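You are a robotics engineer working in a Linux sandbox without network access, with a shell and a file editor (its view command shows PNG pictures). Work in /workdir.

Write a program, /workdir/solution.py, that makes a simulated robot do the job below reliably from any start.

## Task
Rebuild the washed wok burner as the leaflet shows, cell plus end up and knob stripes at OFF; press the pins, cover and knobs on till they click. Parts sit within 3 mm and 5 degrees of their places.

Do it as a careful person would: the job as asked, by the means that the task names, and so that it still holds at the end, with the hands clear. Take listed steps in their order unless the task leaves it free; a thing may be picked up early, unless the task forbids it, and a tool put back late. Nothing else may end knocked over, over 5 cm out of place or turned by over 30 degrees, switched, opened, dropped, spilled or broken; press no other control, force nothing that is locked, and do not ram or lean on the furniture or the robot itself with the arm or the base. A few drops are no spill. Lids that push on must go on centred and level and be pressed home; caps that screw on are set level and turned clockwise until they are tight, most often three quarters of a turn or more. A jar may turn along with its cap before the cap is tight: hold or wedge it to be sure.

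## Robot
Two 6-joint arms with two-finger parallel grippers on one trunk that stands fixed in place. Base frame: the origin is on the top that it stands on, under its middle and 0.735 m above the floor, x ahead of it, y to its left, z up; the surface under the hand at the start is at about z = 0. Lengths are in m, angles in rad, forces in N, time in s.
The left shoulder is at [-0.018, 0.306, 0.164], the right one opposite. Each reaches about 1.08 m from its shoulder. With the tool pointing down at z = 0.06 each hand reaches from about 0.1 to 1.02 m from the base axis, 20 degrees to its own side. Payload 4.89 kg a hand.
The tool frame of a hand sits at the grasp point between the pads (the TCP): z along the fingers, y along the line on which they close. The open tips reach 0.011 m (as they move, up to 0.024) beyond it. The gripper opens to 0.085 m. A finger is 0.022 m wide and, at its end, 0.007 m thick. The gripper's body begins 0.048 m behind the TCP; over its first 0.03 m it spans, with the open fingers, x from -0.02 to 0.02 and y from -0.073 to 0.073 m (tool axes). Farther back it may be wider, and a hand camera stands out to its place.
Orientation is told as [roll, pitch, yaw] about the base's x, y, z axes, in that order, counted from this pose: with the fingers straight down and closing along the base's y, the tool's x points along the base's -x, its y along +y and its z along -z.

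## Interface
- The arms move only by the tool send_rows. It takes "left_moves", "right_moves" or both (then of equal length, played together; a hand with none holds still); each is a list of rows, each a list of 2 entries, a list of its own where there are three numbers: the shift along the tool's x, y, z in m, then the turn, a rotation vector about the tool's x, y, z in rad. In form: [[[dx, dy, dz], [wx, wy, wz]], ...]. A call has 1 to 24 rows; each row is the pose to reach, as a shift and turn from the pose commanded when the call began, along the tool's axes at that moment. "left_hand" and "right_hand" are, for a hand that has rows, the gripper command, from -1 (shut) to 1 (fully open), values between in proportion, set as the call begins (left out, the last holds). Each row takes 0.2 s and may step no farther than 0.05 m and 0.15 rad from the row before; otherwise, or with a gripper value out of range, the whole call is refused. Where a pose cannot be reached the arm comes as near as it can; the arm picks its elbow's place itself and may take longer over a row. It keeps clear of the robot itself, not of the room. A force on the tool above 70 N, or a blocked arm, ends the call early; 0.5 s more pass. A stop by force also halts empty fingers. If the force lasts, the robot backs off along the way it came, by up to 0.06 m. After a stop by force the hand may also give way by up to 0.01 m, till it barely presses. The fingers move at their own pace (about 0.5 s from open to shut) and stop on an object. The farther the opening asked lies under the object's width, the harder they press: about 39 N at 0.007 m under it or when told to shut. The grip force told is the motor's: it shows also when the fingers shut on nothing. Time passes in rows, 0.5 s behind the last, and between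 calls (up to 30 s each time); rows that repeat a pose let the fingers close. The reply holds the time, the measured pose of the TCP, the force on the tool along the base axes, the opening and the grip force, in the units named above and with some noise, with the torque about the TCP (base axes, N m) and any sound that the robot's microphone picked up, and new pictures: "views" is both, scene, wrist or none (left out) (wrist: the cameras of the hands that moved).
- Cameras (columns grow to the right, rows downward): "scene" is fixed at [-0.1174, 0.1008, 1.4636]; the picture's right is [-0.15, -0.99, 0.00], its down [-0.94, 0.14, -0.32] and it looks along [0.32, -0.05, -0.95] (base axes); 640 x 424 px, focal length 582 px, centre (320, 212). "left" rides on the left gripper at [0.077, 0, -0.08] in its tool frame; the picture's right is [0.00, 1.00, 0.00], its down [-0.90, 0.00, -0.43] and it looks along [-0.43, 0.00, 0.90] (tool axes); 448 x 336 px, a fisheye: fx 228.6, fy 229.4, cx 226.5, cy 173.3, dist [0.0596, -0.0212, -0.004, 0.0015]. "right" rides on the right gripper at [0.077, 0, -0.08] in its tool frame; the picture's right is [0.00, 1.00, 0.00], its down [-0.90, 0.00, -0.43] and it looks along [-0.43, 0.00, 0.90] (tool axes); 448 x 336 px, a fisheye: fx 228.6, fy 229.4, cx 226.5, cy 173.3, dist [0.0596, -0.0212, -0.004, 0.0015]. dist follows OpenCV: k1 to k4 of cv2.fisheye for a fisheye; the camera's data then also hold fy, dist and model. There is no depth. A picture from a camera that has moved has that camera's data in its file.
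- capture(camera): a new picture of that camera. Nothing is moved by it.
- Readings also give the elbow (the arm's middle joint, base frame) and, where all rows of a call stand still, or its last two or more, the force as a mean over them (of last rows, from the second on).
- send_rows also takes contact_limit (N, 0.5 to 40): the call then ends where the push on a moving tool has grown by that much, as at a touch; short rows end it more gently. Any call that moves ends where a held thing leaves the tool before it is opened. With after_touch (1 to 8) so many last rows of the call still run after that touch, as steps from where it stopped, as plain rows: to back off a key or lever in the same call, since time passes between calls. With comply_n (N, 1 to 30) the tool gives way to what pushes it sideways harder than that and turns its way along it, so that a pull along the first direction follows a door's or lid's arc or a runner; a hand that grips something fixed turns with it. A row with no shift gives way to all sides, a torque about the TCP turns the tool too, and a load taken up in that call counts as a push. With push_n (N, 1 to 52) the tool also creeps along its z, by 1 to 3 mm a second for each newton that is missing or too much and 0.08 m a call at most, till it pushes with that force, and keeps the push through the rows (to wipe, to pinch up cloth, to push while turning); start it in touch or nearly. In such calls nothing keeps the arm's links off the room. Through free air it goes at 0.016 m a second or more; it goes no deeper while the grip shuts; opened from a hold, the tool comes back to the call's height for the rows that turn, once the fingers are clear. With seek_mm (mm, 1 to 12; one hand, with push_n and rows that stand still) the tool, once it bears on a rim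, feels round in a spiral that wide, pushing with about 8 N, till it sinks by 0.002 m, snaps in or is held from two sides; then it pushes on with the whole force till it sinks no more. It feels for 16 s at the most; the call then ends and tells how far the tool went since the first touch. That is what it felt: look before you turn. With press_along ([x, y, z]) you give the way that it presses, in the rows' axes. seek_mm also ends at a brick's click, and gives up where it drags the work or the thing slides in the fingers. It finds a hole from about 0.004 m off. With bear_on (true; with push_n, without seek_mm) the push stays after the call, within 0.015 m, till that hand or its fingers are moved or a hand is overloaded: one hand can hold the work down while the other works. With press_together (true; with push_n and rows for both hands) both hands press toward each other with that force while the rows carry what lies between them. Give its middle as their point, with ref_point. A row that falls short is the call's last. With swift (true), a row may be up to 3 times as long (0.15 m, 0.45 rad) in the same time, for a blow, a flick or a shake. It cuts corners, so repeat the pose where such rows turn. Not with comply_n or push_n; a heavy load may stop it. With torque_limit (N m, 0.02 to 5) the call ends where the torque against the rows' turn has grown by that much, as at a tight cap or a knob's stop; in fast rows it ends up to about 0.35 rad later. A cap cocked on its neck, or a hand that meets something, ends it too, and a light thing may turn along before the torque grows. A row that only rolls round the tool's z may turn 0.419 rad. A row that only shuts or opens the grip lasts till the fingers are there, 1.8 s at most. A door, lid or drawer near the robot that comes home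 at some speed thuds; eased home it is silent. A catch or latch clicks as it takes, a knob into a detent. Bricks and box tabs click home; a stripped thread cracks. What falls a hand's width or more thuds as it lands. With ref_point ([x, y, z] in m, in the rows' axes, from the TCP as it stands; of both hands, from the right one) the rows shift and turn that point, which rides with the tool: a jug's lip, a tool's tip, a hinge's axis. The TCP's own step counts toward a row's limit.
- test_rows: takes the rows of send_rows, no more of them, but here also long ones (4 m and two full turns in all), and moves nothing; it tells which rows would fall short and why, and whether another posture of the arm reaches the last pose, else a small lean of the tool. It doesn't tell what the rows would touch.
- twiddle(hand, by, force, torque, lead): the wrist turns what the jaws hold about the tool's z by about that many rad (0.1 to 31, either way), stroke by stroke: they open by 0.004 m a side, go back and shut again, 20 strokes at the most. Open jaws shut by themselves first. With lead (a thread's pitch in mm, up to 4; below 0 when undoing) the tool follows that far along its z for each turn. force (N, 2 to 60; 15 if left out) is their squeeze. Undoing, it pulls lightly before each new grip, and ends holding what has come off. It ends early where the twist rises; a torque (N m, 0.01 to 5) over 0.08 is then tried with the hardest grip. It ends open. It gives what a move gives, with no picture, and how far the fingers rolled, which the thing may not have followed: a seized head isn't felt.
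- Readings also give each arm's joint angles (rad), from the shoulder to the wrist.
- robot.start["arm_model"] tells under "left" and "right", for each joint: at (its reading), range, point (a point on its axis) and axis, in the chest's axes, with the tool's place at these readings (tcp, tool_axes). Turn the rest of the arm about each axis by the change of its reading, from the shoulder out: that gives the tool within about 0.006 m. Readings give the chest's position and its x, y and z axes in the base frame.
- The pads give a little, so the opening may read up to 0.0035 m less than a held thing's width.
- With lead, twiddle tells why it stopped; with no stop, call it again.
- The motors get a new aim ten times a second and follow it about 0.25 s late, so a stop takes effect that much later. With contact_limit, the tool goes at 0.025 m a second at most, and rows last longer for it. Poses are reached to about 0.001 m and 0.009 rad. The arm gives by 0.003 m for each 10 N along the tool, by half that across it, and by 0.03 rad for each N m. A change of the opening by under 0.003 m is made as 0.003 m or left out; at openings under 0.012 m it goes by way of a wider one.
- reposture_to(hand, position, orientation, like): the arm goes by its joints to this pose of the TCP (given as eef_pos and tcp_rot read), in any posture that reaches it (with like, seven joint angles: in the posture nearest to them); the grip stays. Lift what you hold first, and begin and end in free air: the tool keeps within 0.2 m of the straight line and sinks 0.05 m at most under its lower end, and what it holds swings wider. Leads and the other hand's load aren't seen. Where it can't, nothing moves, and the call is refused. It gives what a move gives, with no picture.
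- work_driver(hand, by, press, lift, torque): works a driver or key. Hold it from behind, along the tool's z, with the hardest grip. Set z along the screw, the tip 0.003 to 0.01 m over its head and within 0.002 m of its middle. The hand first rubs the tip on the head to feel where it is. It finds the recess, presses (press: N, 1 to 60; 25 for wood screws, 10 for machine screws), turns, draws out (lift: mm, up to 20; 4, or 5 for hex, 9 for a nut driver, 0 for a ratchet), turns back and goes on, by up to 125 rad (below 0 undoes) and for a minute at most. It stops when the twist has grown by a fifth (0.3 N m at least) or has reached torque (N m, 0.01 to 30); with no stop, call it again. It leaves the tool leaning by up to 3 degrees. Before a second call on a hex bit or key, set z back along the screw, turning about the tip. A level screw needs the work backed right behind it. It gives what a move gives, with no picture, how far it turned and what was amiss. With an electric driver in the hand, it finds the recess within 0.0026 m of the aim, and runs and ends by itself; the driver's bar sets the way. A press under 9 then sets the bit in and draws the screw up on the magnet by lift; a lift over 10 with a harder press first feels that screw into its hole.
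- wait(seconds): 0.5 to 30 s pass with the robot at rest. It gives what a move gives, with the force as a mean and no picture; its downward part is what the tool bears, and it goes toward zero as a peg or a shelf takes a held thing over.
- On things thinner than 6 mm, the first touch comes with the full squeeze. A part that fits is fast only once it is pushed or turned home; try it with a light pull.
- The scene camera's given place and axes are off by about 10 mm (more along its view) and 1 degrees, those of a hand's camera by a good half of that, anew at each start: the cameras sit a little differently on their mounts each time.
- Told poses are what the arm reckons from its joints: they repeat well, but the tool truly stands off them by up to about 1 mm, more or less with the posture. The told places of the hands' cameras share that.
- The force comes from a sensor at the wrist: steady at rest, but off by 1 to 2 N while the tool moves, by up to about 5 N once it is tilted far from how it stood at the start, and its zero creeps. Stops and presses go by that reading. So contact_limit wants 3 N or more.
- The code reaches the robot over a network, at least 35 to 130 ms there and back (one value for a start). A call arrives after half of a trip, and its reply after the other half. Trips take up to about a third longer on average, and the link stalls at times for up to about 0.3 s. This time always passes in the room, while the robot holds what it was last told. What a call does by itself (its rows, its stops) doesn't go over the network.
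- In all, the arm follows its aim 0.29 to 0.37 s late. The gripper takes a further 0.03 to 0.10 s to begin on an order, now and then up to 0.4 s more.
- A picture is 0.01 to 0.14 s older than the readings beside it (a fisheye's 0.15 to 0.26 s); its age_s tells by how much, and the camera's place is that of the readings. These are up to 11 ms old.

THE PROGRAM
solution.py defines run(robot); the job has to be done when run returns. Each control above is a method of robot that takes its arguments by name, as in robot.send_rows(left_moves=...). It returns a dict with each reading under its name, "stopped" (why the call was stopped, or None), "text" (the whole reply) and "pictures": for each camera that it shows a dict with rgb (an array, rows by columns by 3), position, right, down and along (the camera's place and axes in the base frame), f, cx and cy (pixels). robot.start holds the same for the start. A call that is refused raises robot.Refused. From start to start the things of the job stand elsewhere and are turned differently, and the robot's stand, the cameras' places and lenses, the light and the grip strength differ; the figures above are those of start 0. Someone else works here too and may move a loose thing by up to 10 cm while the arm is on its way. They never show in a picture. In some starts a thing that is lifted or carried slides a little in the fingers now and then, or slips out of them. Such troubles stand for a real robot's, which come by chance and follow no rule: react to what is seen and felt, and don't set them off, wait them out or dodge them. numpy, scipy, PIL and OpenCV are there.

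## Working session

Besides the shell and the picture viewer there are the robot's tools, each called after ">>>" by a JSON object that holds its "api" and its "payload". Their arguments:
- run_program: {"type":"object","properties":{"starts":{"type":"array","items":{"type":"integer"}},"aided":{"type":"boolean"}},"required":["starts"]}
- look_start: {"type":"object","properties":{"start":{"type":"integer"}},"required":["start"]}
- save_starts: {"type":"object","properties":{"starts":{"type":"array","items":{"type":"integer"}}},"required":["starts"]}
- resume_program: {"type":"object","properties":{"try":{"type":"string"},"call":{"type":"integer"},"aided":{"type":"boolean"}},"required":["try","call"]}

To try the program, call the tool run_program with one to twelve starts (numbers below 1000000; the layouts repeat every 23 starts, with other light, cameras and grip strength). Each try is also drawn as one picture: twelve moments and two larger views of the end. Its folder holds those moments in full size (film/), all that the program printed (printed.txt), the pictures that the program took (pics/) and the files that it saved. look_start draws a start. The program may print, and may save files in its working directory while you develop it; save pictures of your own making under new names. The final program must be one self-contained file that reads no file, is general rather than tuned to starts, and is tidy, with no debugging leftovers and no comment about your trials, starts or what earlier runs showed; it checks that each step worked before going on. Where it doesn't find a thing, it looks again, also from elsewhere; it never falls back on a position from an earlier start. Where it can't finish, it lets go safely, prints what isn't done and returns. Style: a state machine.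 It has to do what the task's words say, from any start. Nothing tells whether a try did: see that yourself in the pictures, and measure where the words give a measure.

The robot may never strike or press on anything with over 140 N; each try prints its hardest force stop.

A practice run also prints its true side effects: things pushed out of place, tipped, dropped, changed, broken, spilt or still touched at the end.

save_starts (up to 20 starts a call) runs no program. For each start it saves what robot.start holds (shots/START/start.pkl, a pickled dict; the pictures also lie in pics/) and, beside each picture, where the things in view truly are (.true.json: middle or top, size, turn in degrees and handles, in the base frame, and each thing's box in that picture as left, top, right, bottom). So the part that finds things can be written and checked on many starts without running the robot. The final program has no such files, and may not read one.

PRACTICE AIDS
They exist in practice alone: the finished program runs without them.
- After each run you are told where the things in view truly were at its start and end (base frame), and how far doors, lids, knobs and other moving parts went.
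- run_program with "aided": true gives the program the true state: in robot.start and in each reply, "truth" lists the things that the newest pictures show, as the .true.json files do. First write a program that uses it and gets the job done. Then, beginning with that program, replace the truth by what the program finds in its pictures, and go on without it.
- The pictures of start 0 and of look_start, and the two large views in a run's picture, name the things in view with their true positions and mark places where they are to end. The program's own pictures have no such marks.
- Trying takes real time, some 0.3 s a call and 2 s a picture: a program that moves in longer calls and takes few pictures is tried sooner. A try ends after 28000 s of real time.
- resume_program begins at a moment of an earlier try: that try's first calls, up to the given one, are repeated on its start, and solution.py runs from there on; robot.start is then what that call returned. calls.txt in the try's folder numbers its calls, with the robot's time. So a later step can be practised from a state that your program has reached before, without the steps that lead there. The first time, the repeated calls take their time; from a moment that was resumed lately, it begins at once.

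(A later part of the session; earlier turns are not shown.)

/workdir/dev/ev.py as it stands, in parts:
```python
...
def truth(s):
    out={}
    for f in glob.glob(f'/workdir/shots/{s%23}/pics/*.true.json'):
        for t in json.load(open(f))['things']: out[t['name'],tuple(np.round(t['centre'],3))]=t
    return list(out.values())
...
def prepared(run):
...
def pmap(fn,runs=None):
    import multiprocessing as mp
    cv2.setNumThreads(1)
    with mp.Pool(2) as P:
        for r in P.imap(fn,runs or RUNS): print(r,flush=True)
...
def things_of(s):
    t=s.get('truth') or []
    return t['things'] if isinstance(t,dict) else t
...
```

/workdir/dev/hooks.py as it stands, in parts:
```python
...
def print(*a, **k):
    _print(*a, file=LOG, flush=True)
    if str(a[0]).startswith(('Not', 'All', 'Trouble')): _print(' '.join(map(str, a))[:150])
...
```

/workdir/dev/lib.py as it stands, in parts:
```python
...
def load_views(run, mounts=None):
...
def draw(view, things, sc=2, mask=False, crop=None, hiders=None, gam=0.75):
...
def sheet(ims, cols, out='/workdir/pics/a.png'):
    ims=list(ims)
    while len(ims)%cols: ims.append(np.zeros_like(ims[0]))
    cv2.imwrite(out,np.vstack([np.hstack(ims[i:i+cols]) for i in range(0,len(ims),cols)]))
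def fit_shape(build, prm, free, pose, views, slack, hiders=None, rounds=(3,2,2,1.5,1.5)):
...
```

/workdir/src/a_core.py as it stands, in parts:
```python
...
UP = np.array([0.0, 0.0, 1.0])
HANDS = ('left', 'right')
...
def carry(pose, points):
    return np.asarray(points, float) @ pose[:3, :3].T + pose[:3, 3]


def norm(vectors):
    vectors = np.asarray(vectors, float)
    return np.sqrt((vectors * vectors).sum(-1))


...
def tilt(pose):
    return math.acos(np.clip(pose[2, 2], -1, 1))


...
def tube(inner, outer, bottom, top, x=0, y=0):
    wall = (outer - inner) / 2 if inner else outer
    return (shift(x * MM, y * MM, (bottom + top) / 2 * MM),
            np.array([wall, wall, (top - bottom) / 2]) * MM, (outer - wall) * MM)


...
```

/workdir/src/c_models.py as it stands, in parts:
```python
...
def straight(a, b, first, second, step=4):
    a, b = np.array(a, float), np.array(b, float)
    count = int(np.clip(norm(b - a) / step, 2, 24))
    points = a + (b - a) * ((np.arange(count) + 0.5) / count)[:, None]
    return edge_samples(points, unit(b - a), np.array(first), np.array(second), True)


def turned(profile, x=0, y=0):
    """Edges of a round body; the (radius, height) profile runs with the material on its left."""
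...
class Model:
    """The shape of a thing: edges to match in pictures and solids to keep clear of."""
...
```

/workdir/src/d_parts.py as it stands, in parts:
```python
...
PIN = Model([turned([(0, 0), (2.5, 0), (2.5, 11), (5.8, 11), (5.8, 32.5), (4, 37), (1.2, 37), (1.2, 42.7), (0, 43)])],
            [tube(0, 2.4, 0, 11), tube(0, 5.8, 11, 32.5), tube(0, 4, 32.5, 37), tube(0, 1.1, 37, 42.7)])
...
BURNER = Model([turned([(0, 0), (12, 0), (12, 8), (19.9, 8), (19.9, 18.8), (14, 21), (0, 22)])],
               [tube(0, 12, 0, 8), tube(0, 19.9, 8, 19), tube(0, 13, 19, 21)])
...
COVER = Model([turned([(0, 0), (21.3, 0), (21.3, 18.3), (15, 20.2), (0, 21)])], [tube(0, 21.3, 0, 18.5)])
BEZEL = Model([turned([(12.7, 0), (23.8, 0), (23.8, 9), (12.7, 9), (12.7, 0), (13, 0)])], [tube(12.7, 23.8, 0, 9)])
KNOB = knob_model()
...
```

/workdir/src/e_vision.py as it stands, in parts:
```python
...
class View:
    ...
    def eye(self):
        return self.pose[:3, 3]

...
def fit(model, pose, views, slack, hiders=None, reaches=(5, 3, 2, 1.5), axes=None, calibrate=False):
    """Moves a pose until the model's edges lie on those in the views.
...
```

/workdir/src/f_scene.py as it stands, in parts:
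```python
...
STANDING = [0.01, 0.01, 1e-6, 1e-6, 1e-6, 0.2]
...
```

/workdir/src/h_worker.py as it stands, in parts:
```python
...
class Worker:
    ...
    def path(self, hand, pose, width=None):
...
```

```bash
cd /workdir; for r in 6 7 8; do grep -E "^Next|    in |    push|    top " runs/012_start$r/trace.txt | cut -c1-230 | sed 's/  */ /g' | awk '/^Next/{printf "\n%s:", $2 $3; next} {printf " %s;", substr($0,1,150)}' ; done | cut -c1-420
```

```text
drippan:  in [0.03 0.25 0.47] [0.2 0.3 0.9] 0.0041 TOUCH | ;
whitespark:  in [-0.43 0.43 11.44] [-0.3 -0.1 2.1] 0.0116 TOUCH | ;  push [-4.43 2.53 6.94] [-1.3 -0.5 4.7] 0.0116 stopped in row 3 (right hand): it sank and bears again, or is held from two sides; the commanded pose i;  in [ 0.97 -0.33 12.13] [ 0.5 -1.2 0.2] 0.0116 TOUCH | ;  push [ 0.77 -0.53 1.33] [-0.2 0.2 1.2] 0.0116 stopped in row 3 (right hand): it sank and bears again, or is held from two sides; the commanded
copperflame:  in [-0.49 0.13 9.96] [-1.2 0.1 0.3] 0.0119 TOUCH | ;  push [-0.29 0.13 -3.24] [-0.7 0.4 2. ] 0.0119 stopped in row 3 (right hand): it sank and bears again, or is held from two sides; the commanded pose i;
burnerhead:  in [-0.16 0.09 1.08] [-0.3 -0.5 -1.4] 0.0343 TOUCH | ;
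flamering:  in [-0.39 0.2 -1.68] [-0.1 -1. -1.2] 0.0167 TOUCH | ;
centreburner:  in [ 0.45 -0.09 0.93] [ 0.1 -0.4 0.6] 0.0394 TOUCH | ;
supportarm:  in [ 0.18 -0.68 15.27] [-0.1 -0.5 0.7] 0.0061 TOUCH | ;  push [ 2.28 -0.38 2.17] [-0.7 -0.4 0.7] 0.0061 stopped in row 3 (left hand): it sank and bears again, or is held from two sides; the commanded pose i;
supportarm:  in [0.44 0.34 0.84] [-0.1 -0.6 0.5] 0.0061 TOUCH | ;
supportarm:  in [0.1 0.66 0.81] [-0.5 0.8 0.7] 0.0061 TOUCH | ;
supportarm:  in [-0.16 0.13 0.35] [ 0.2 -0.3 0.5] 0.0061 TOUCH | ;
supportarm:  in [ 0.58 -0.06 1.05] [ 0. -0.4 0. ] 0.0061 TOUCH | ;
cell:  in [ 0.43 -0.15 0.17] [ 0. -0.7 0.8] 0.0326 TOUCH | ;
cellcover:  in [-0.23 -0.01 1.63] [-0.5 1.6 1.6] 0.0428 TOUCH | ;  push [ 0.87 0.89 -4.77] [-3.5 -1.1 20.8] 0.0428 None | heard: snap;
bezel:  in [-0.5 -0.19 -0.45] [0.8 1. 0.6] 0.0479 TOUCH | ;
bezel:  in [ 0.33 -0.12 -1.54] [0.9 1. 1. ] 0.0479 TOUCH | ;
knob:  in [-0.28 -0.36 12.38] [ 1.7 0.6 -1.1] 0.0381 TOUCH | ;  push [ 1.22 -0.36 -5.22] [0.8 1.3 1. ] 0.0381 stopped in row 3 (right hand): it sank and bears again, or is held from two sides; the commanded pose i;
knob:  in [-0.02 -0.65 0.36] [0.5 0.7 1. ] 0.0371 TOUCH | ;  push [-0.22 -1.25 -1.14] [-4.5 -4.4 24. ] 0.0371 None | heard: snap;
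drippan:  in [-0.24 -0.66 0.67] [-0.2 0.6 0.7] 0.0052 TOUCH | ;
whitespark:  in [ 0.07 -0.36 7.33] [ 0.1 0.6 -2.4] 0.012 TOUCH | ;  push [-0.13 -3.36 2.63] [ 8.1 12.4 6.7] 0.012 None | the right tool went since the first touch: [-0.0003, -0.003, -0.0031];  push [-0.63 -2.46 -1.97] [ 5. 10.5 24. ] 0.0116 None | heard: snap;
copperflame:  in [-0.18 -0.07 9.97] [-0.2 0.9 0.8] 0.012 TOUCH | ;  push [-1.08 0.13 -2.53] [0.1 1.6 1.2] 0.012 stopped in row 3 (right hand): it sank and bears again, or is held from two sides; the commanded pose is ;
burnerhead:  in [0.07 0.09 1.11] [ 0.4 0.4 -2.1] 0.0348 TOUCH | ;
flamering:  in [ 0.43 -0.48 0.68] [ 0.2 0.8 -1.3] 0.0172 TOUCH | ;
centreburner:  in [ 0.19 -0.1 0.74] [0.5 0.2 0.2] 0.04 TOUCH | ;
supportarm:  in [0.09 0.04 0.04] [-0.7 -0.1 0.8] 0.006 TOUCH | ;
supportarm:  in [-0.05 -0.09 -0.15] [-0.4 -0.2 0.2] 0.006 TOUCH | ;
supportarm:  in [-0.63 0.31 0.24] [-0.1 0.9 0.9] 0.006 TOUCH | ;
supportarm:  in [ 0.15 0.13 -0.1 ] [-0.4 -0.1 0.7] 0.006 TOUCH | ;
supportarm:  in [ 0.68 -0.35 0.72] [-0.2 0. 0.5] 0.006 TOUCH | ;
cell:  in [ 0.02 -0.04 -0.09] [ 0.2 -0.3 -0.6] 0.0328 TOUCH | ;
cellcover:  in [-0.03 0.28 1.55] [-0.5 0.3 0.8] 0.0428 TOUCH | ;  push [-0.13 0.18 0.15] [-6.3 4.1 23.2] 0.0428 None | heard: snap;
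bezel:  in [ 0.35 -0.04 -0.35] [ 0.6 -0.5 0.7] 0.0476 TOUCH | ;
bezel:  in [ 0.47 -0.33 -1.08] [-0.1 0.1 0.4] 0.0464 TOUCH | ;
knob:  in [-0.04 -0.64 0.7 ] [-0.2 0.2 1.1] 0.0376 TOUCH | ;  push [-0.24 -0.84 -0.9 ] [-4.5 4.9 24.3] 0.0376 None | heard: snap;
knob:  in [-0. 0.23 6.89] [ 0. -0.7 2.6] 0.038 TOUCH | ;  push [ 3.1 -0.27 -13.11] [-0.9 -1.9 3.6] 0.038 stopped in row 3 (right hand): it sank and bears again, or is held from two sides; the commanded pose ;
drippan:  in [0.33 0.44 0.35] [ 0.6 -0.7 0.3] 0.0049 TOUCH | ;
whitespark:  in [-0.41 0.46 6.42] [ 0.7 0.6 -3.1] 0.0116 TOUCH | ;  push [ 0.79 -4.44 1.02] [10.6 11.5 4.8] 0.0119 None | the right tool went since the first touch: [0.001, -0.0046, -0.0043];  push [ 0.89 -4.44 0.22] [ 9.2 5.4 23.3] 0.0119 None | ;  push [ 0.79 -4.44 0.02] [ 9.2 5.5 23.6] 0.0119 None | ;  top [0.5 0.32 4.36] [-0.7 -0.3 1.1] 0.0 TOUCH | ;  push [ 2.4 2.52 -6.44] [ 2.3 1.3 29. ] 0.0 None | heard: snap;
copperflame:  in [ 0.23 -0.17 6.32] [-0.5 -0.5 -2.4] 0.0119 TOUCH | ;  push [-1.47 -0.47 1.02] [-1.8 -4.4 10.8] 0.0116 None | the right tool went since the first touch: [-0.0017, -0.0003, -0.004];  push [-0.57 0.23 -3.18] [-1.7 -6.5 24.7] 0.0116 None | heard: snap;
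burnerhead:  in [-0.09 -0.02 0.92] [-0.7 0.4 -2.2] 0.0348 TOUCH | ;
flamering:  in [-0.24 -0.44 1.27] [ 0.1 -0.5 -1.4] 0.0171 TOUCH | ;
centreburner:  in [ 0.29 -0.25 5.57] [1. 0.3 1.1] 0.0397 TOUCH | ;  push [ 0.39 -0.15 -2.43] [0.2 0.4 1.1] 0.0391 stopped in row 3 (left hand): it sank and bears again, or is held from two sides; the commanded pose is;
supportarm:  in [-0.24 -0.12 0.16] [ 0. -0.9 1.2] 0.0061 TOUCH | ;
supportarm:  in [-0.22 -0.23 -0.16] [ 0.6 -0.9 0.5] 0.0061 TOUCH | ;
supportarm:  in [ 0.44 -0.1 0.19] [-0.3 -0.2 0.8] 0.0061 TOUCH | ;
supportarm:  in [ 0.05 -0.2 -6.72] [ 0.1 -0.7 0.3] 0.0061 TOUCH | ;
supportarm:  in [-0.34 0.59 1.63] [-0.5 -1.3 0.4] 0.0061 TOUCH | ;
cell:  in [ 0.39 -0.01 0.41] [-0.2 -0.4 0.3] 0.0328 TOUCH | ;
cellcover:  in [-0.07 0.67 2.12] [ 0.5 -0.4 1.3] 0.0423 TOUCH | ;  push [ 0.23 0.47 -1.18] [-6.4 0.8 22.3] 0.042 None | heard: snap;
bezel:  in [ 0.14 -0.04 -0.7 ] [ 0.4 -0.5 0.8] 0.0464 TOUCH | ;
bezel:  in [ 0.41 -0.29 -1.21] [ 0.6 -1. 0.4] 0.0464 TOUCH | ;
knob:  in [ 0.12 -0.33 0.94] [ 0.3 -0.9 0.3] 0.0377 TOUCH | ;  push [ 0.42 -0.33 -1.56] [-4.6 3.2 23.1] 0.0377 None | heard: snap;
knob:  in [ 0.62 -0.12 13.7 ] [-0.5 -1. 1. ] 0.038 TOUCH | ;  push [-0.48 -0.52 -3.2 ] [ 0.1 -0.9 1.5] 0.038 stopped in row 3 (left hand): it sank and bears again, or is held from two sides; the commanded pose i;
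```

```bash
cd /workdir; export OMP_NUM_THREADS=1 OPENBLAS_NUM_THREADS=1
cat > dev/t_x.py <<'E'
exec(open('/workdir/dev/ev.py').read())
ims=[]
for run in ['012_start%d'%k for k in (1,3,6,7,8,9)]:
    mounts={h:np.eye(4) for h in HANDS}; V,_=load_views(run,mounts); mounts.update(V[-1].info['mounts'])
    idx=[i for i,v in enumerate(V) if v.info['held']==1]
    for i in [idx[0]-2,idx[0]-1,idx[0],idx[1],idx[2]]:
        v=V[i]; p=v.info['parts'][1][0] if i<idx[0] else None
        c=carry(p,PIN.middle) if p is not None else carry(v.info['pose'],[0,0,0.024])
        ims.append(draw(v,[],sc=2,crop=(c,200)))
sheet([np.vstack(ims[i:i+5]) for i in range(0,len(ims),5)],6)
E
python3 dev/t_x.py; tail -c 2500 runs/012_start7/printed.txt
```

```text
All parts are in place.
```

View /workdir/pics/a.png

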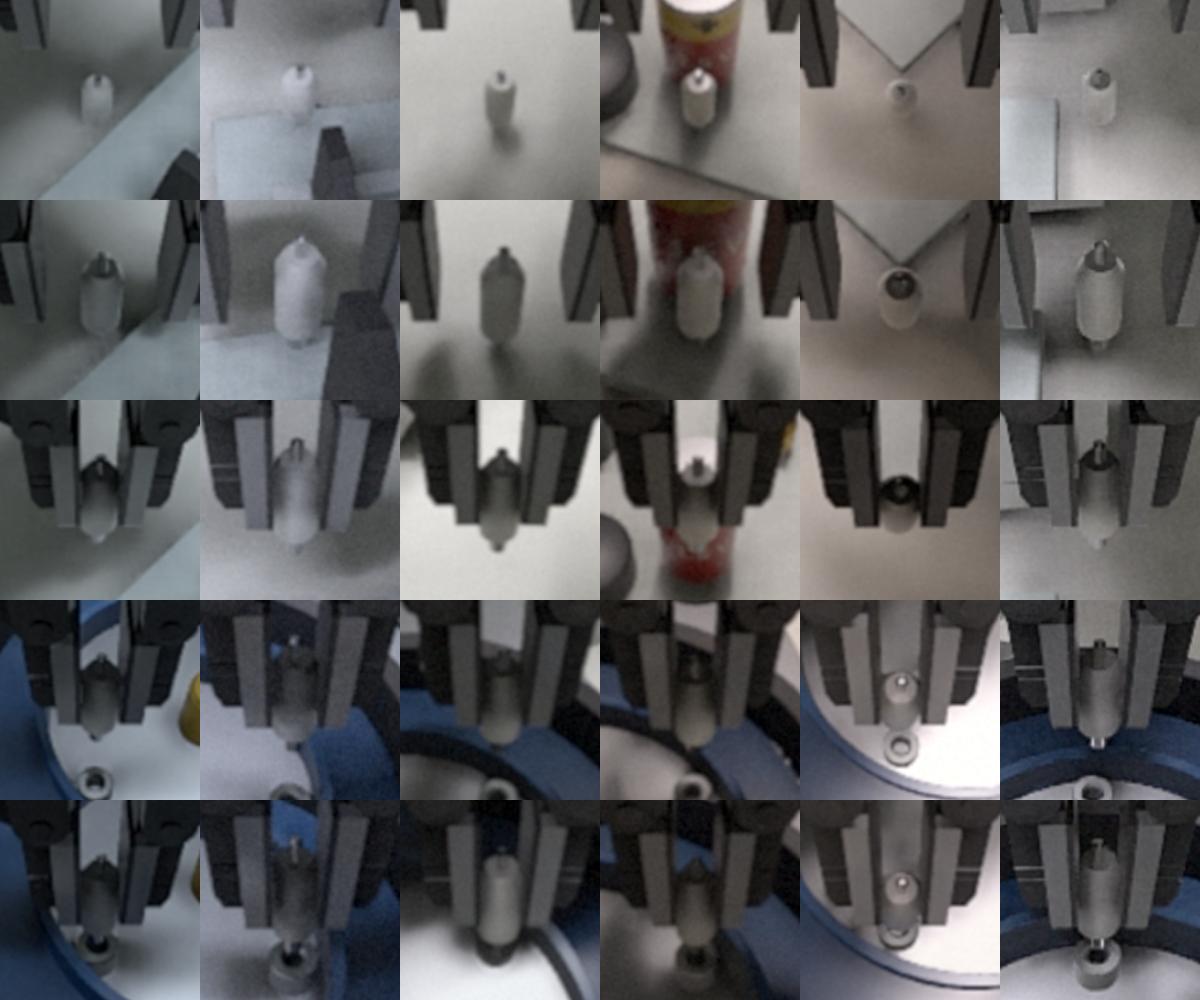

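```bash
cd /workdir; export OMP_NUM_THREADS=1 OPENBLAS_NUM_THREADS=1; mkdir -p old; cp -r src old/src_012
cat > dev/t_x.py <<'E'
exec(open('/workdir/dev/ev.py').read())
ALL=[os.path.basename(os.path.dirname(f)) for f in sorted(glob.glob('/workdir/runs/01[12]_*/prep.pkl'))]
def f(run):
    S,V=prepared(run); o=[]
    for v in V[3::6]:
        im=v.image; sl=norm(im[:,2:]-im[:,:-2])/2/math.sqrt(3); 
        t=cv2.blur(im,(1,5)); s2=norm(t[:,2:]-t[:,:-2])/2/math.sqrt(3)
        m=(im.mean(-1)>0.7)[:,1:-1]
        o.append((round(float(np.median(sl[m]))*1000,1),round(float(np.median(s2[m]))*1000,1),int(np.median(v.raw))))
    return run,len(V),o
pmap(f,ALL)
E
python3 dev/t_x.py
```

```text
('011_start100', 20, [(3.7, 3.7, 147), (3.5, 3.2, 75), (6.1, 4.9, 73)])
('011_start101', 19, [(6.2, 5.3, 120), (6.8, 5.7, 84), (3.8, 3.2, 94)])
('011_start102', 19, [(3.7, 3.4, 120), (3.6, 3.1, 101), (5.5, 5.1, 102)])
('011_start103', 22, [(5.1, 4.5, 117), (4.9, 4.1, 100), (7.0, 5.4, 105), (6.8, 5.4, 84)])
('011_start105', 22, [(4.8, 4.2, 131), (6.1, 5.1, 104), (5.9, 5.1, 122), (3.7, 3.1, 177)])
('011_start92', 20, [(4.0, 3.9, 131), (2.8, 2.5, 93), (2.8, 2.4, 82)])
('011_start95', 23, [(6.9, 5.8, 102), (11.0, 8.5, 54), (6.5, 5.2, 102), (6.9, 5.4, 54)])
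('011_start96', 22, [(3.9, 3.8, 107), (4.3, 4.1, 89), (6.1, 4.8, 91), (6.0, 4.9, 107)])
('011_start98', 21, [(3.8, 3.6, 150), (6.7, 6.8, 119), (5.0, 4.3, 91)])
('011_start99', 18, [(3.3, 3.2, 151), (4.9, 5.0, 123), (2.4, 2.1, 100)])
('012_start0', 29, [(5.3, 4.8, 114), (5.9, 5.4, 108), (6.9, 5.9, 109), (7.5, 6.3, 80), (9.8, 7.6, 66)])
('012_start1', 32, [(4.3, 4.2, 121), (4.7, 4.3, 42), (5.9, 5.4, 113), (6.0, 5.2, 93), (5.1, 4.8, 113)])
('012_start10', 25, [(6.5, 5.6, 129), (6.5, 5.4, 89), (4.6, 4.6, 104), (4.6, 4.5, 112)])
('012_start11', 31, [(5.8, 5.3, 117), (8.0, 7.3, 80), (8.2, 7.7, 99), (5.5, 4.5, 125), (6.0, 4.9, 104)])
('012_start12', 30, [(6.0, 5.1, 131), (5.5, 4.3, 78), (5.9, 5.2, 138), (5.8, 4.9, 115), (5.6, 4.3, 86)])
('012_start13', 29, [(5.2, 4.5, 128), (6.7, 5.6, 82), (4.3, 3.7, 92), (6.5, 6.2, 92), (6.0, 5.2, 95)])
('012_start3', 30, [(5.8, 5.0, 130), (6.9, 6.4, 114), (5.2, 4.4, 129), (7.2, 6.3, 98), (5.7, 4.8, 93)])
('012_start4', 26, [(8.1, 6.9, 86), (7.3, 6.3, 107), (3.5, 3.0, 84), (4.5, 4.0, 70)])
('012_start6', 26, [(3.9, 3.8, 123), (5.1, 4.8, 53), (3.6, 2.8, 99), (4.6, 4.0, 92)])
('012_start7', 28, [(5.0, 4.5, 95), (5.8, 5.4, 85), (4.4, 3.7, 86), (6.5, 5.9, 66), (3.6, 2.9, 101)])
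('012_start8', 24, [(4.5, 4.1, 91), (5.9, 5.5, 97), (4.6, 4.1, 94), (5.6, 5.2, 75)])
('012_start9', 31, [(5.3, 4.7, 130), (4.3, 3.8, 161), (6.7, 6.6, 88), (5.7, 5.5, 90), (5.1, 4.3, 60)])
```

```bash
cd /workdir; export OMP_NUM_THREADS=1 OPENBLAS_NUM_THREADS=1; grep -n -A22 "support arm: the hand was stopped" runs/012_start3/trace.txt | cut -c1-150; grep -B6 -A14 "support arm: it is no longer" runs/012_start13/trace.txt | cut -c1-150
cat > dev/t_x.py <<'E'
exec(open('/workdir/dev/ev.py').read())
ims=[]
for run in ['012_start3','012_start13']:
    mounts={h:np.eye(4) for h in HANDS}; V,_=load_views(run,mounts)
    idx=[i for i,v in enumerate(V) if v.info['state'] in('search','recover')]
    print(run,[(i,V[i].info['state']) for i in idx])
    for i in idx[-3:]:
        print(i,[(t['centre'],t['tilt']) for t in things_of(V[i].info) if 'arm' in t['name']])
        ims.append(draw(V[i],[],sc=1))
sheet(ims,3)
E
python3 dev/t_x.py
```

```text
488:Trouble with the support arm: the hand was stopped: stopped in row 5 (right hand): the held thing left the tool; the commanded pose is now the mea
489-    -- recover 521.8
490-    recover 0.0 None | 
491-    [snap 90 right]
492-    -- choose 523.1
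493-    -- search 523.1
494-    look right [ 0.48 -0.36  0.12] 7.2 77.0
495-    [snap 91 right]
496-    look right [ 0.43 -0.39  0.1 ] 2.86 46.1
497-    [snap 92 right]
498-    look right [ 0.57 -0.42  0.12] 1.91 29.2
499-    [snap 93 right]
500-    support arm 0.73 [ 495. -301.   40.] 0.0 TAKEN
501-    support arm 0.69 [ 483. -397.   40.] 0.0 
502-    support arm 0.69 [ 488. -349.   40.] 0.0 
503-    support arm 0.47 [ 483. -398.   40.] 0.0 
504-    support arm 0.39 [ 479. -396.   28.] 0.91 
505-    support arm 0.35 [ 413. -423.   28.] 0.98 
506-    support arm 0.35 [ 524. -439.   48.] 0.0 
507-    support arm 0.34 [ 466. -352.   31.] 0.9 
508-    support arm 0.33 [ 407. -417.   35.] 0.94 
509-    support arm 0.31 [ 482. -304.   33.] 0.47 
510-    support arm 0.29 [ 475. -364.   25.] 0.88 
    support arm 0.09 [261. 694.  40.] 0.0 
    -- reach 646.0
    plan support arm left 2.22
    hold [-0.017   0.     -0.0667] [0. 0. 0.] 0.028
    [snap 106 left]
    hover [ 1.4 -0.6  0. ] 0.0295
Trouble with the support arm: it is no longer where it was
    -- recover 664.9
    -- choose 664.9
    -- search 664.9
    look left [0.03 0.15 0.15] 6.34 72.0
    [snap 107 left]
    look left [-0.04  0.18  0.1 ] 2.55 42.8
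    [snap 108 left]
    look left [0.15 0.19 0.14] 1.67 26.4
    [snap 109 left]
    support arm 0.4 [-8. 35. 27.] 0.5 
    support arm 0.38 [155. 135.  23.] 0.5 
    support arm 0.38 [142. 183.  18.] 0.88 
    support arm 0.38 [139. 142.  18.] 0.88 
    support arm 0.37 [-15.  38.  40.] 0.0 
012_start3 [(31, 'search'), (32, 'search'), (33, 'search'), (66, 'recover'), (67, 'search'), (68, 'search'), (69, 'search'), (90, 'recover'), (91, 'search'), (92, 'search'), (93, 'search')]
91 [([0.245, -0.125, 0.102], 0), ([0.494, -0.302, 0.04], 0), ([0.488, -0.35, 0.04], 0), ([0.482, -0.397, 0.04], 0)]
92 [([0.245, -0.125, 0.102], 0), ([0.494, -0.302, 0.04], 0), ([0.488, -0.35, 0.04], 0), ([0.482, -0.397, 0.04], 0)]
93 [([0.245, -0.125, 0.102], 0), ([0.494, -0.302, 0.04], 0), ([0.488, -0.35, 0.04], 0), ([0.482, -0.397, 0.04], 0)]
012_start13 [(55, 'search'), (56, 'search'), (57, 'search'), (66, 'recover'), (67, 'search'), (68, 'search'), (69, 'search'), (100, 'search'), (101, 'search'), (102, 'search'), (103, 'search'), (104, 'search'), (105, 'search'), (107, 'search'), (108, 'search'), (109, 'search'), (110, 'search'), (111, 'search'), (112, 'search'), (113, 'search'), (114, 'search'), (115, 'search')]
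113 [([0.459, 0.157, 0.102], 0), ([0.414, -0.092, 0.04], 0), ([0.285, 0.114, 0.102], 0), ([0.402, 0.252, 0.102], 0), ([0.292, 0.225, 0.102], 0)]
114 [([0.459, 0.157, 0.102], 0), ([0.414, -0.092, 0.04], 0), ([0.285, 0.114, 0.102], 0), ([0.402, 0.252, 0.102], 0), ([0.292, 0.225, 0.102], 0)]
115 [([0.459, 0.157, 0.102], 0), ([0.414, -0.092, 0.04], 0), ([0.285, 0.114, 0.102], 0), ([0.402, 0.252, 0.102], 0), ([0.292, 0.225, 0.102], 0)]
```

View /workdir/pics/a.png

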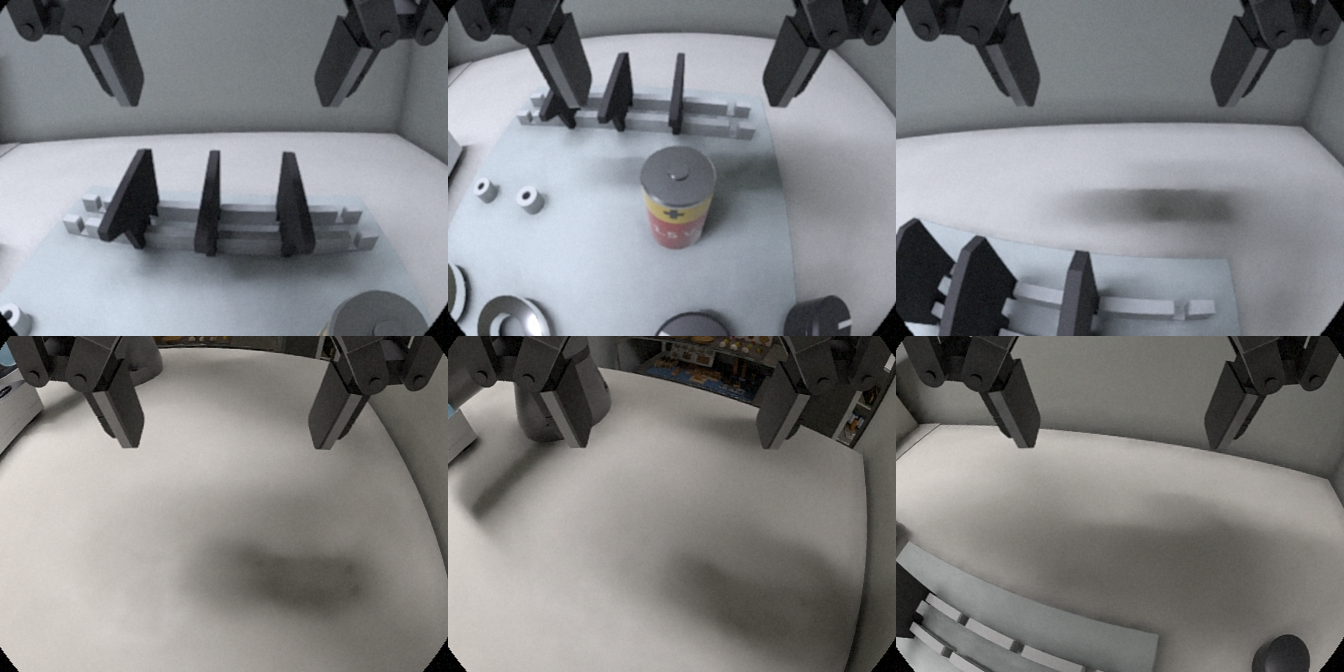

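```bash
cd /workdir; export OMP_NUM_THREADS=1 OPENBLAS_NUM_THREADS=1
cat > dev/t_x.py <<'E'
exec(open('/workdir/dev/ev.py').read())
print(sorted({(t['name'],t['tilt']) for s in range(23) for t in truth(s) if t['tilt']>3}))
ims=[]
for run in ['012_start%d'%k for k in (6,7,9)]:
    mounts={h:np.eye(4) for h in HANDS}; V,_=load_views(run,mounts); mounts.update(V[-1].info['mounts'])
    for k in (len(V[0].info['parts'])-2,len(V[0].info['parts'])-1):
        idx=[i for i,v in enumerate(V) if v.info['held']==k]
        for i in [idx[0]-1,idx[0],idx[2],idx[2]+1]:
            v=V[i]; c=carry(v.info['pose'],[0,0,0.012 if i<=idx[2] else 0.055])
            ims.append(draw(v,[],sc=2,crop=(c,240)))
sheet([np.vstack(ims[i:i+4]) for i in range(0,len(ims),4)],6)
E
python3 dev/t_x.py
```

```text
[('black gas knob', 17), ('black gas knob', 21), ('cell cover', 13), ('cell cover', 15), ('cell cover', 18), ('white spark pin', 52)]
```

View /workdir/pics/a.png

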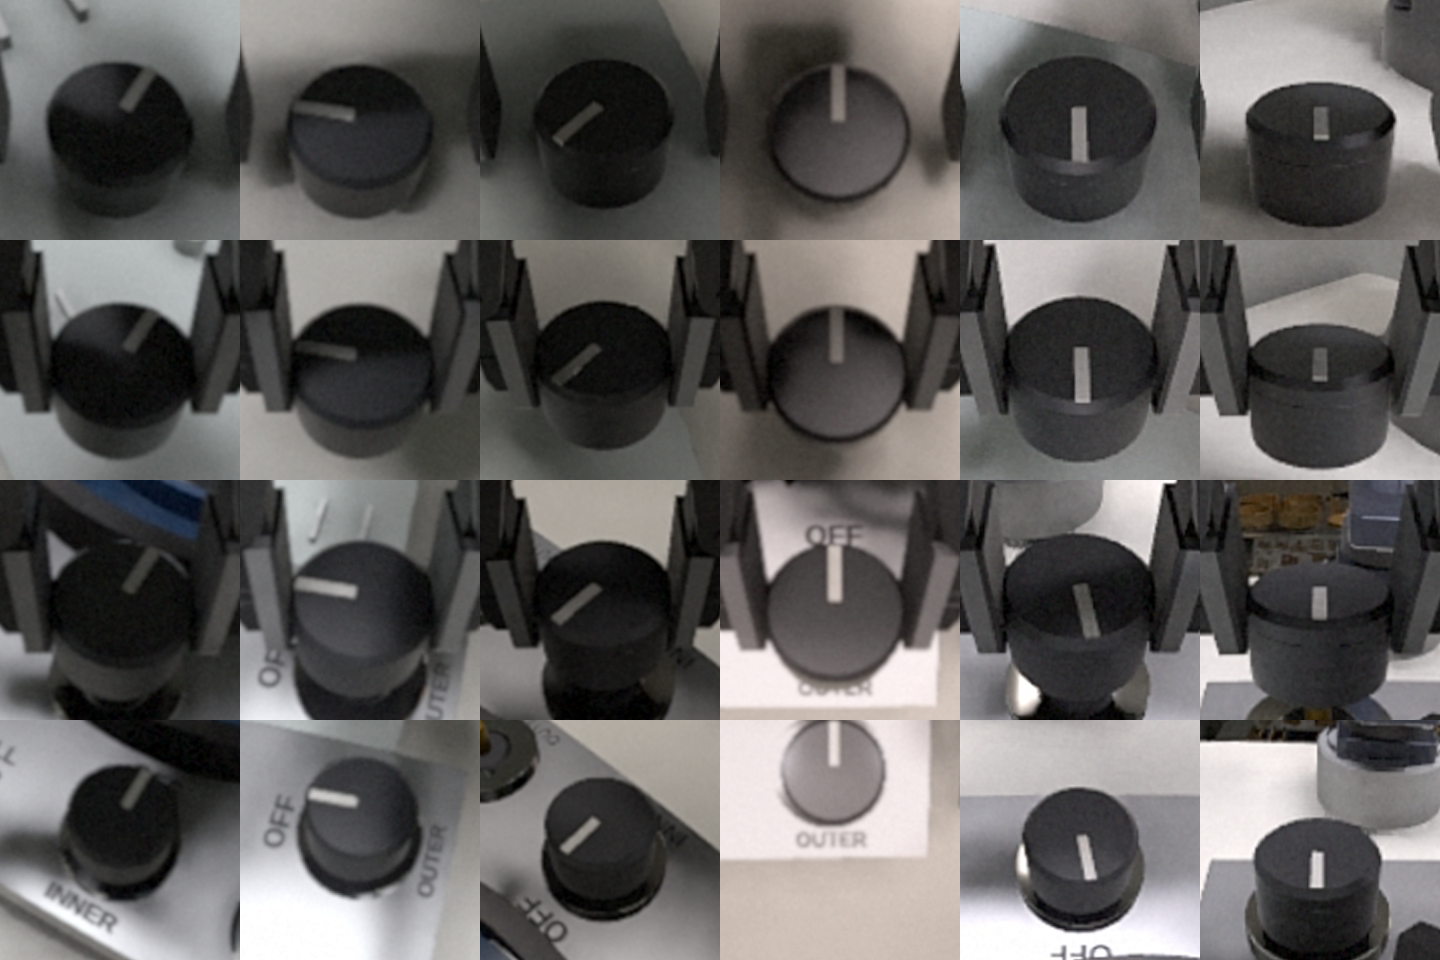

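```bash
cd /workdir; export OMP_NUM_THREADS=1 OPENBLAS_NUM_THREADS=1
cat > dev/t_x.py <<'E'
exec(open('/workdir/dev/ev.py').read())
def build(p):
    stripe = [straight((p['a'], y, p['s']), (p['b'], y, p['s']), UP, UP, 1.5) for y in (-p['w'], p['w'])]+[straight((p['a'],-1.2,p['s']),(p['a'],1.2,p['s']),UP,UP,1)]
    return Model([turned([(0, 0), (p['r'], 0), (p['r'], p['h1']), (p['r2'], p['h']), (0, p['h'])])] + stripe * 2,[tube(0, 18.6, 0, 21.5),tube(0,17,0,23.5)])
ims=[]
for run in ['012_start%d'%k for k in (6,7,8,9,11,13)]:
    mounts={h:np.eye(4) for h in HANDS}; V,_=load_views(run,mounts); mounts.update(V[-1].info['mounts'])
    for k in (15,16):
        idx=[i for i,v in enumerate(V) if v.info['held']==k]
        if not idx: continue
        i=idx[0]; pose=V[i-1].info['parts'][k][0]
        if tilt(pose)>0.01: continue
        vs=[V[i-1],V[i-2]]
        p,pose=fit_shape(build,dict(r=18.9,h1=22.3,r2=17.4,h=24,a=3,b=17,w=1.8,s=24.3),['r','h1','r2','h','a','w'],pose,vs,STANDING)
        ims.append(draw(vs[0],[(build(p),pose)],sc=4,crop=(carry(pose,KNOB.middle),400)))
sheet(ims[:6],3)
E
python3 dev/t_x.py
```

```text
{'r': '19.21±0.05', 'h1': '19.82±0.21', 'r2': '17.03±0.05', 'h': '23.49±0.13', 'a': '1.68±0.09', 'w': '1.85±0.03'} [ 272.4 -455.3   -0. ] tilt 0.0 match 0.81
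{'r': '18.84±0.05', 'h1': '20.11±0.32', 'r2': '17.21±0.08', 'h': '24.02±0.15', 'a': '1.39±0.14', 'w': '1.76±0.04'} [ 240.4 -287.7    8. ] tilt 0.0 match 0.82
{'r': '19.32±0.07', 'h1': '19.12±0.46', 'r2': '17.75±0.07', 'h': '22.90±0.40', 'a': '1.19±0.14', 'w': '1.72±0.03'} [  95.6 -242.5   -0. ] tilt 0.0 match 0.8
{'r': '18.60±0.07', 'h1': '20.21±0.58', 'r2': '17.14±0.08', 'h': '24.11±0.16', 'a': '1.34±0.12', 'w': '1.87±0.03'} [ 238.2 -180.4    8. ] tilt 0.0 match 0.76
{'r': '18.79±0.06', 'h1': '20.76±0.49', 'r2': '18.93±0.05', 'h': '21.78±0.13', 'a': '1.27±0.15', 'w': '1.80±0.03'} [  81.8 -136.5   -0. ] tilt 0.0 match 0.77
{'r': '18.79±0.05', 'h1': '21.76±0.15', 'r2': '17.15±0.05', 'h': '24.35±0.12', 'a': '1.29±0.13', 'w': '1.65±0.02'} [ 243.5 -314.3    8. ] tilt 0.0 match 0.85
{'r': '18.74±0.05', 'h1': '22.17±0.11', 'r2': '17.02±0.06', 'h': '24.38±0.08', 'a': '0.89±0.21', 'w': '1.65±0.02'} [ 216.2 -422.     0. ] tilt 0.0 match 0.82
{'r': '18.64±0.06', 'h1': '22.03±0.24', 'r2': '16.95±0.06', 'h': '24.45±0.11', 'a': '2.45±0.17', 'w': '1.79±0.05'} [ 194.8 -354.3    0. ] tilt 0.0 match 0.79
{'r': '18.78±0.04', 'h1': '22.25±0.14', 'r2': '18.97±0.05', 'h': '21.99±0.14', 'a': '2.00±0.13', 'w': '1.77±0.04'} [ 393.7 -338.9    0. ] tilt 0.0 match 0.8
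```

View /workdir/pics/a.png

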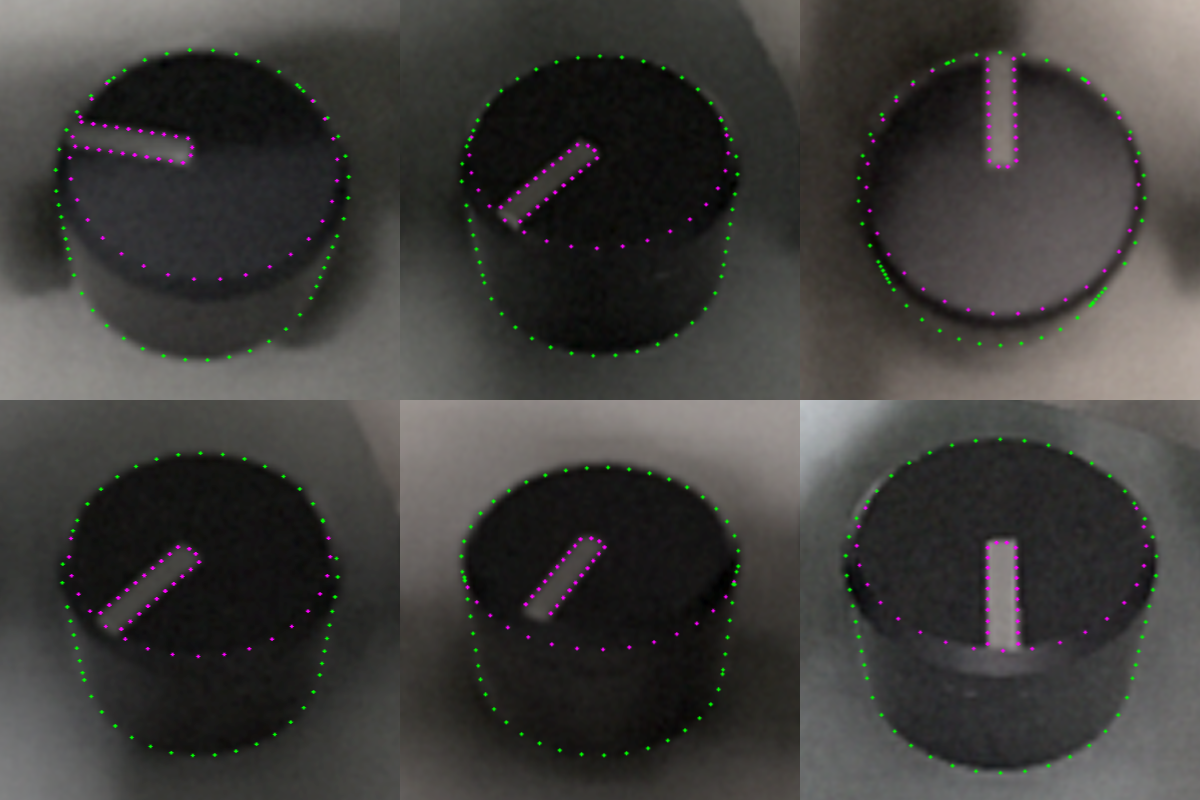

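```bash
cd /workdir; export OMP_NUM_THREADS=1 OPENBLAS_NUM_THREADS=1
cat > dev/t_x.py <<'E'
exec(open('/workdir/dev/ev.py').read())
ims=[]
for run in ['012_start%d'%k for k in (1,7,9,11)]:
    mounts={h:np.eye(4) for h in HANDS}; V,_=load_views(run,mounts); mounts.update(V[-1].info['mounts'])
    for k,m in ((12,COVER),(13,BEZEL),(5,BURNER)):
        idx=[i for i,v in enumerate(V) if v.info['held']==k]
        if not idx: ims.append(ims[-1]*0); continue
        i=idx[0]; pose=V[i-1].info['parts'][k][0]
        pose=fit(m,pose,[V[i-1]],STANDING)
        ims.append(draw(V[i-1],[(m,pose)],sc=3,crop=(carry(pose,m.middle),360),gam=0.6))
sheet([np.vstack(ims[i:i+3]) for i in range(0,len(ims),3)],4)
E
python3 dev/t_x.py; grep -A40 "Next: cell cover" runs/012_start1/trace.txt | cut -c1-170 | head -36
```

```text
Next: cell cover
    -- reach 624.1
    plan cell cover left 1.74
    hold [-0.      0.     -0.0294] [0.     0.     2.0944] 0.065
    [snap 104 left]
    hover [-0.3  0.6  0. ] 0.7595
    -- take 631.0
    down None [ 0.2618  0.5377 -0.507 ] [ 0.6 -0.1 -0.1]
    [snap 105 left]
    grip 0.0428 [ 0.4 -0.4 -0.2] 26.3
    lift 0.0428 [ 0.3 -0.5 -0.8] [0.07, 0.04, -0.02] None | 
    [snap 106 left]
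    -- bring 638.0
    [snap 107 left]
    held 0.7185 0.5416 [ 0.4 -1.6  0.9] [-0.36  0.21  0.  ]
    aim held [ 0.04 -0.29 -0.24] [ 0.005 -0.003  0.   ] case [-0.23 -0.08  0.34] [ 0.0004 -0.0018  0.0014] 0.85
    [snap 108 left]
    held 0.6755 0.5373 [ 0.3 -0.4  1.6] [-0.32  0.18  0.  ]
    aim held [ 0.13 -0.   -0.2 ] [ 0.003 -0.002 -0.   ] case [-0.27  0.05  0.56] [ 0.0005 -0.0011  0.0013] 0.81
    -- insert 646.2
    in [-0.05  0.41 11.33] [ 0.8 -0.5 -0.3] 0.0428 None | left hand out of reach, approached as far as the arm can: row 6 (row 6: the arm would meet the robot's body; sho
    push [-0.15  0.31  5.63] [ 0.4 -0.4 -0.4] 0.0428 None | left hand out of reach, approached as far as the arm can: row 1, 3 (row 1: the arm would meet the robot's body
Trouble with the cell cover: it did not go in
    -- recover 661.9
    recover 0.0428 None | 
    [snap 109 left]
    -- bring 664.8
    [snap 110 left]
    held 0.6838 0.5054 [ 0.2 -1.3  1.2] [-0.37  0.21  0.  ]
    aim held [-0.26 -0.1  -0.07] [ 0.004 -0.001  0.   ] case [-0.33 -0.18  0.29] [ 0.0003 -0.0012  0.0013] 0.84
    [snap 111 left]
    held 0.7 0.6477 [ 0.6 -0.8  1. ] [-0.28  0.16  0.  ]
    aim held [0.17 0.15 0.13] [ 0.001 -0.     0.   ] case [-0.15  0.06  0.55] [ 0.0004 -0.001   0.0016] 0.8
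    -- insert 667.7
    in [ 0.84 -0.04 18.41] [ 0.4 -0.6 -0.1] 0.0428 None | left hand out of reach, approached as far as the arm can: row 2 (row 2: the arm would meet the robot's body; sho
    push [ 0.84 -0.04 18.41] [ 0.6 -0.8 -0.3] 0.0428 None | left hand out of reach, approached as far as the arm can: row 1, 2, 3 (row 1: the arm would meet the robot's b
```

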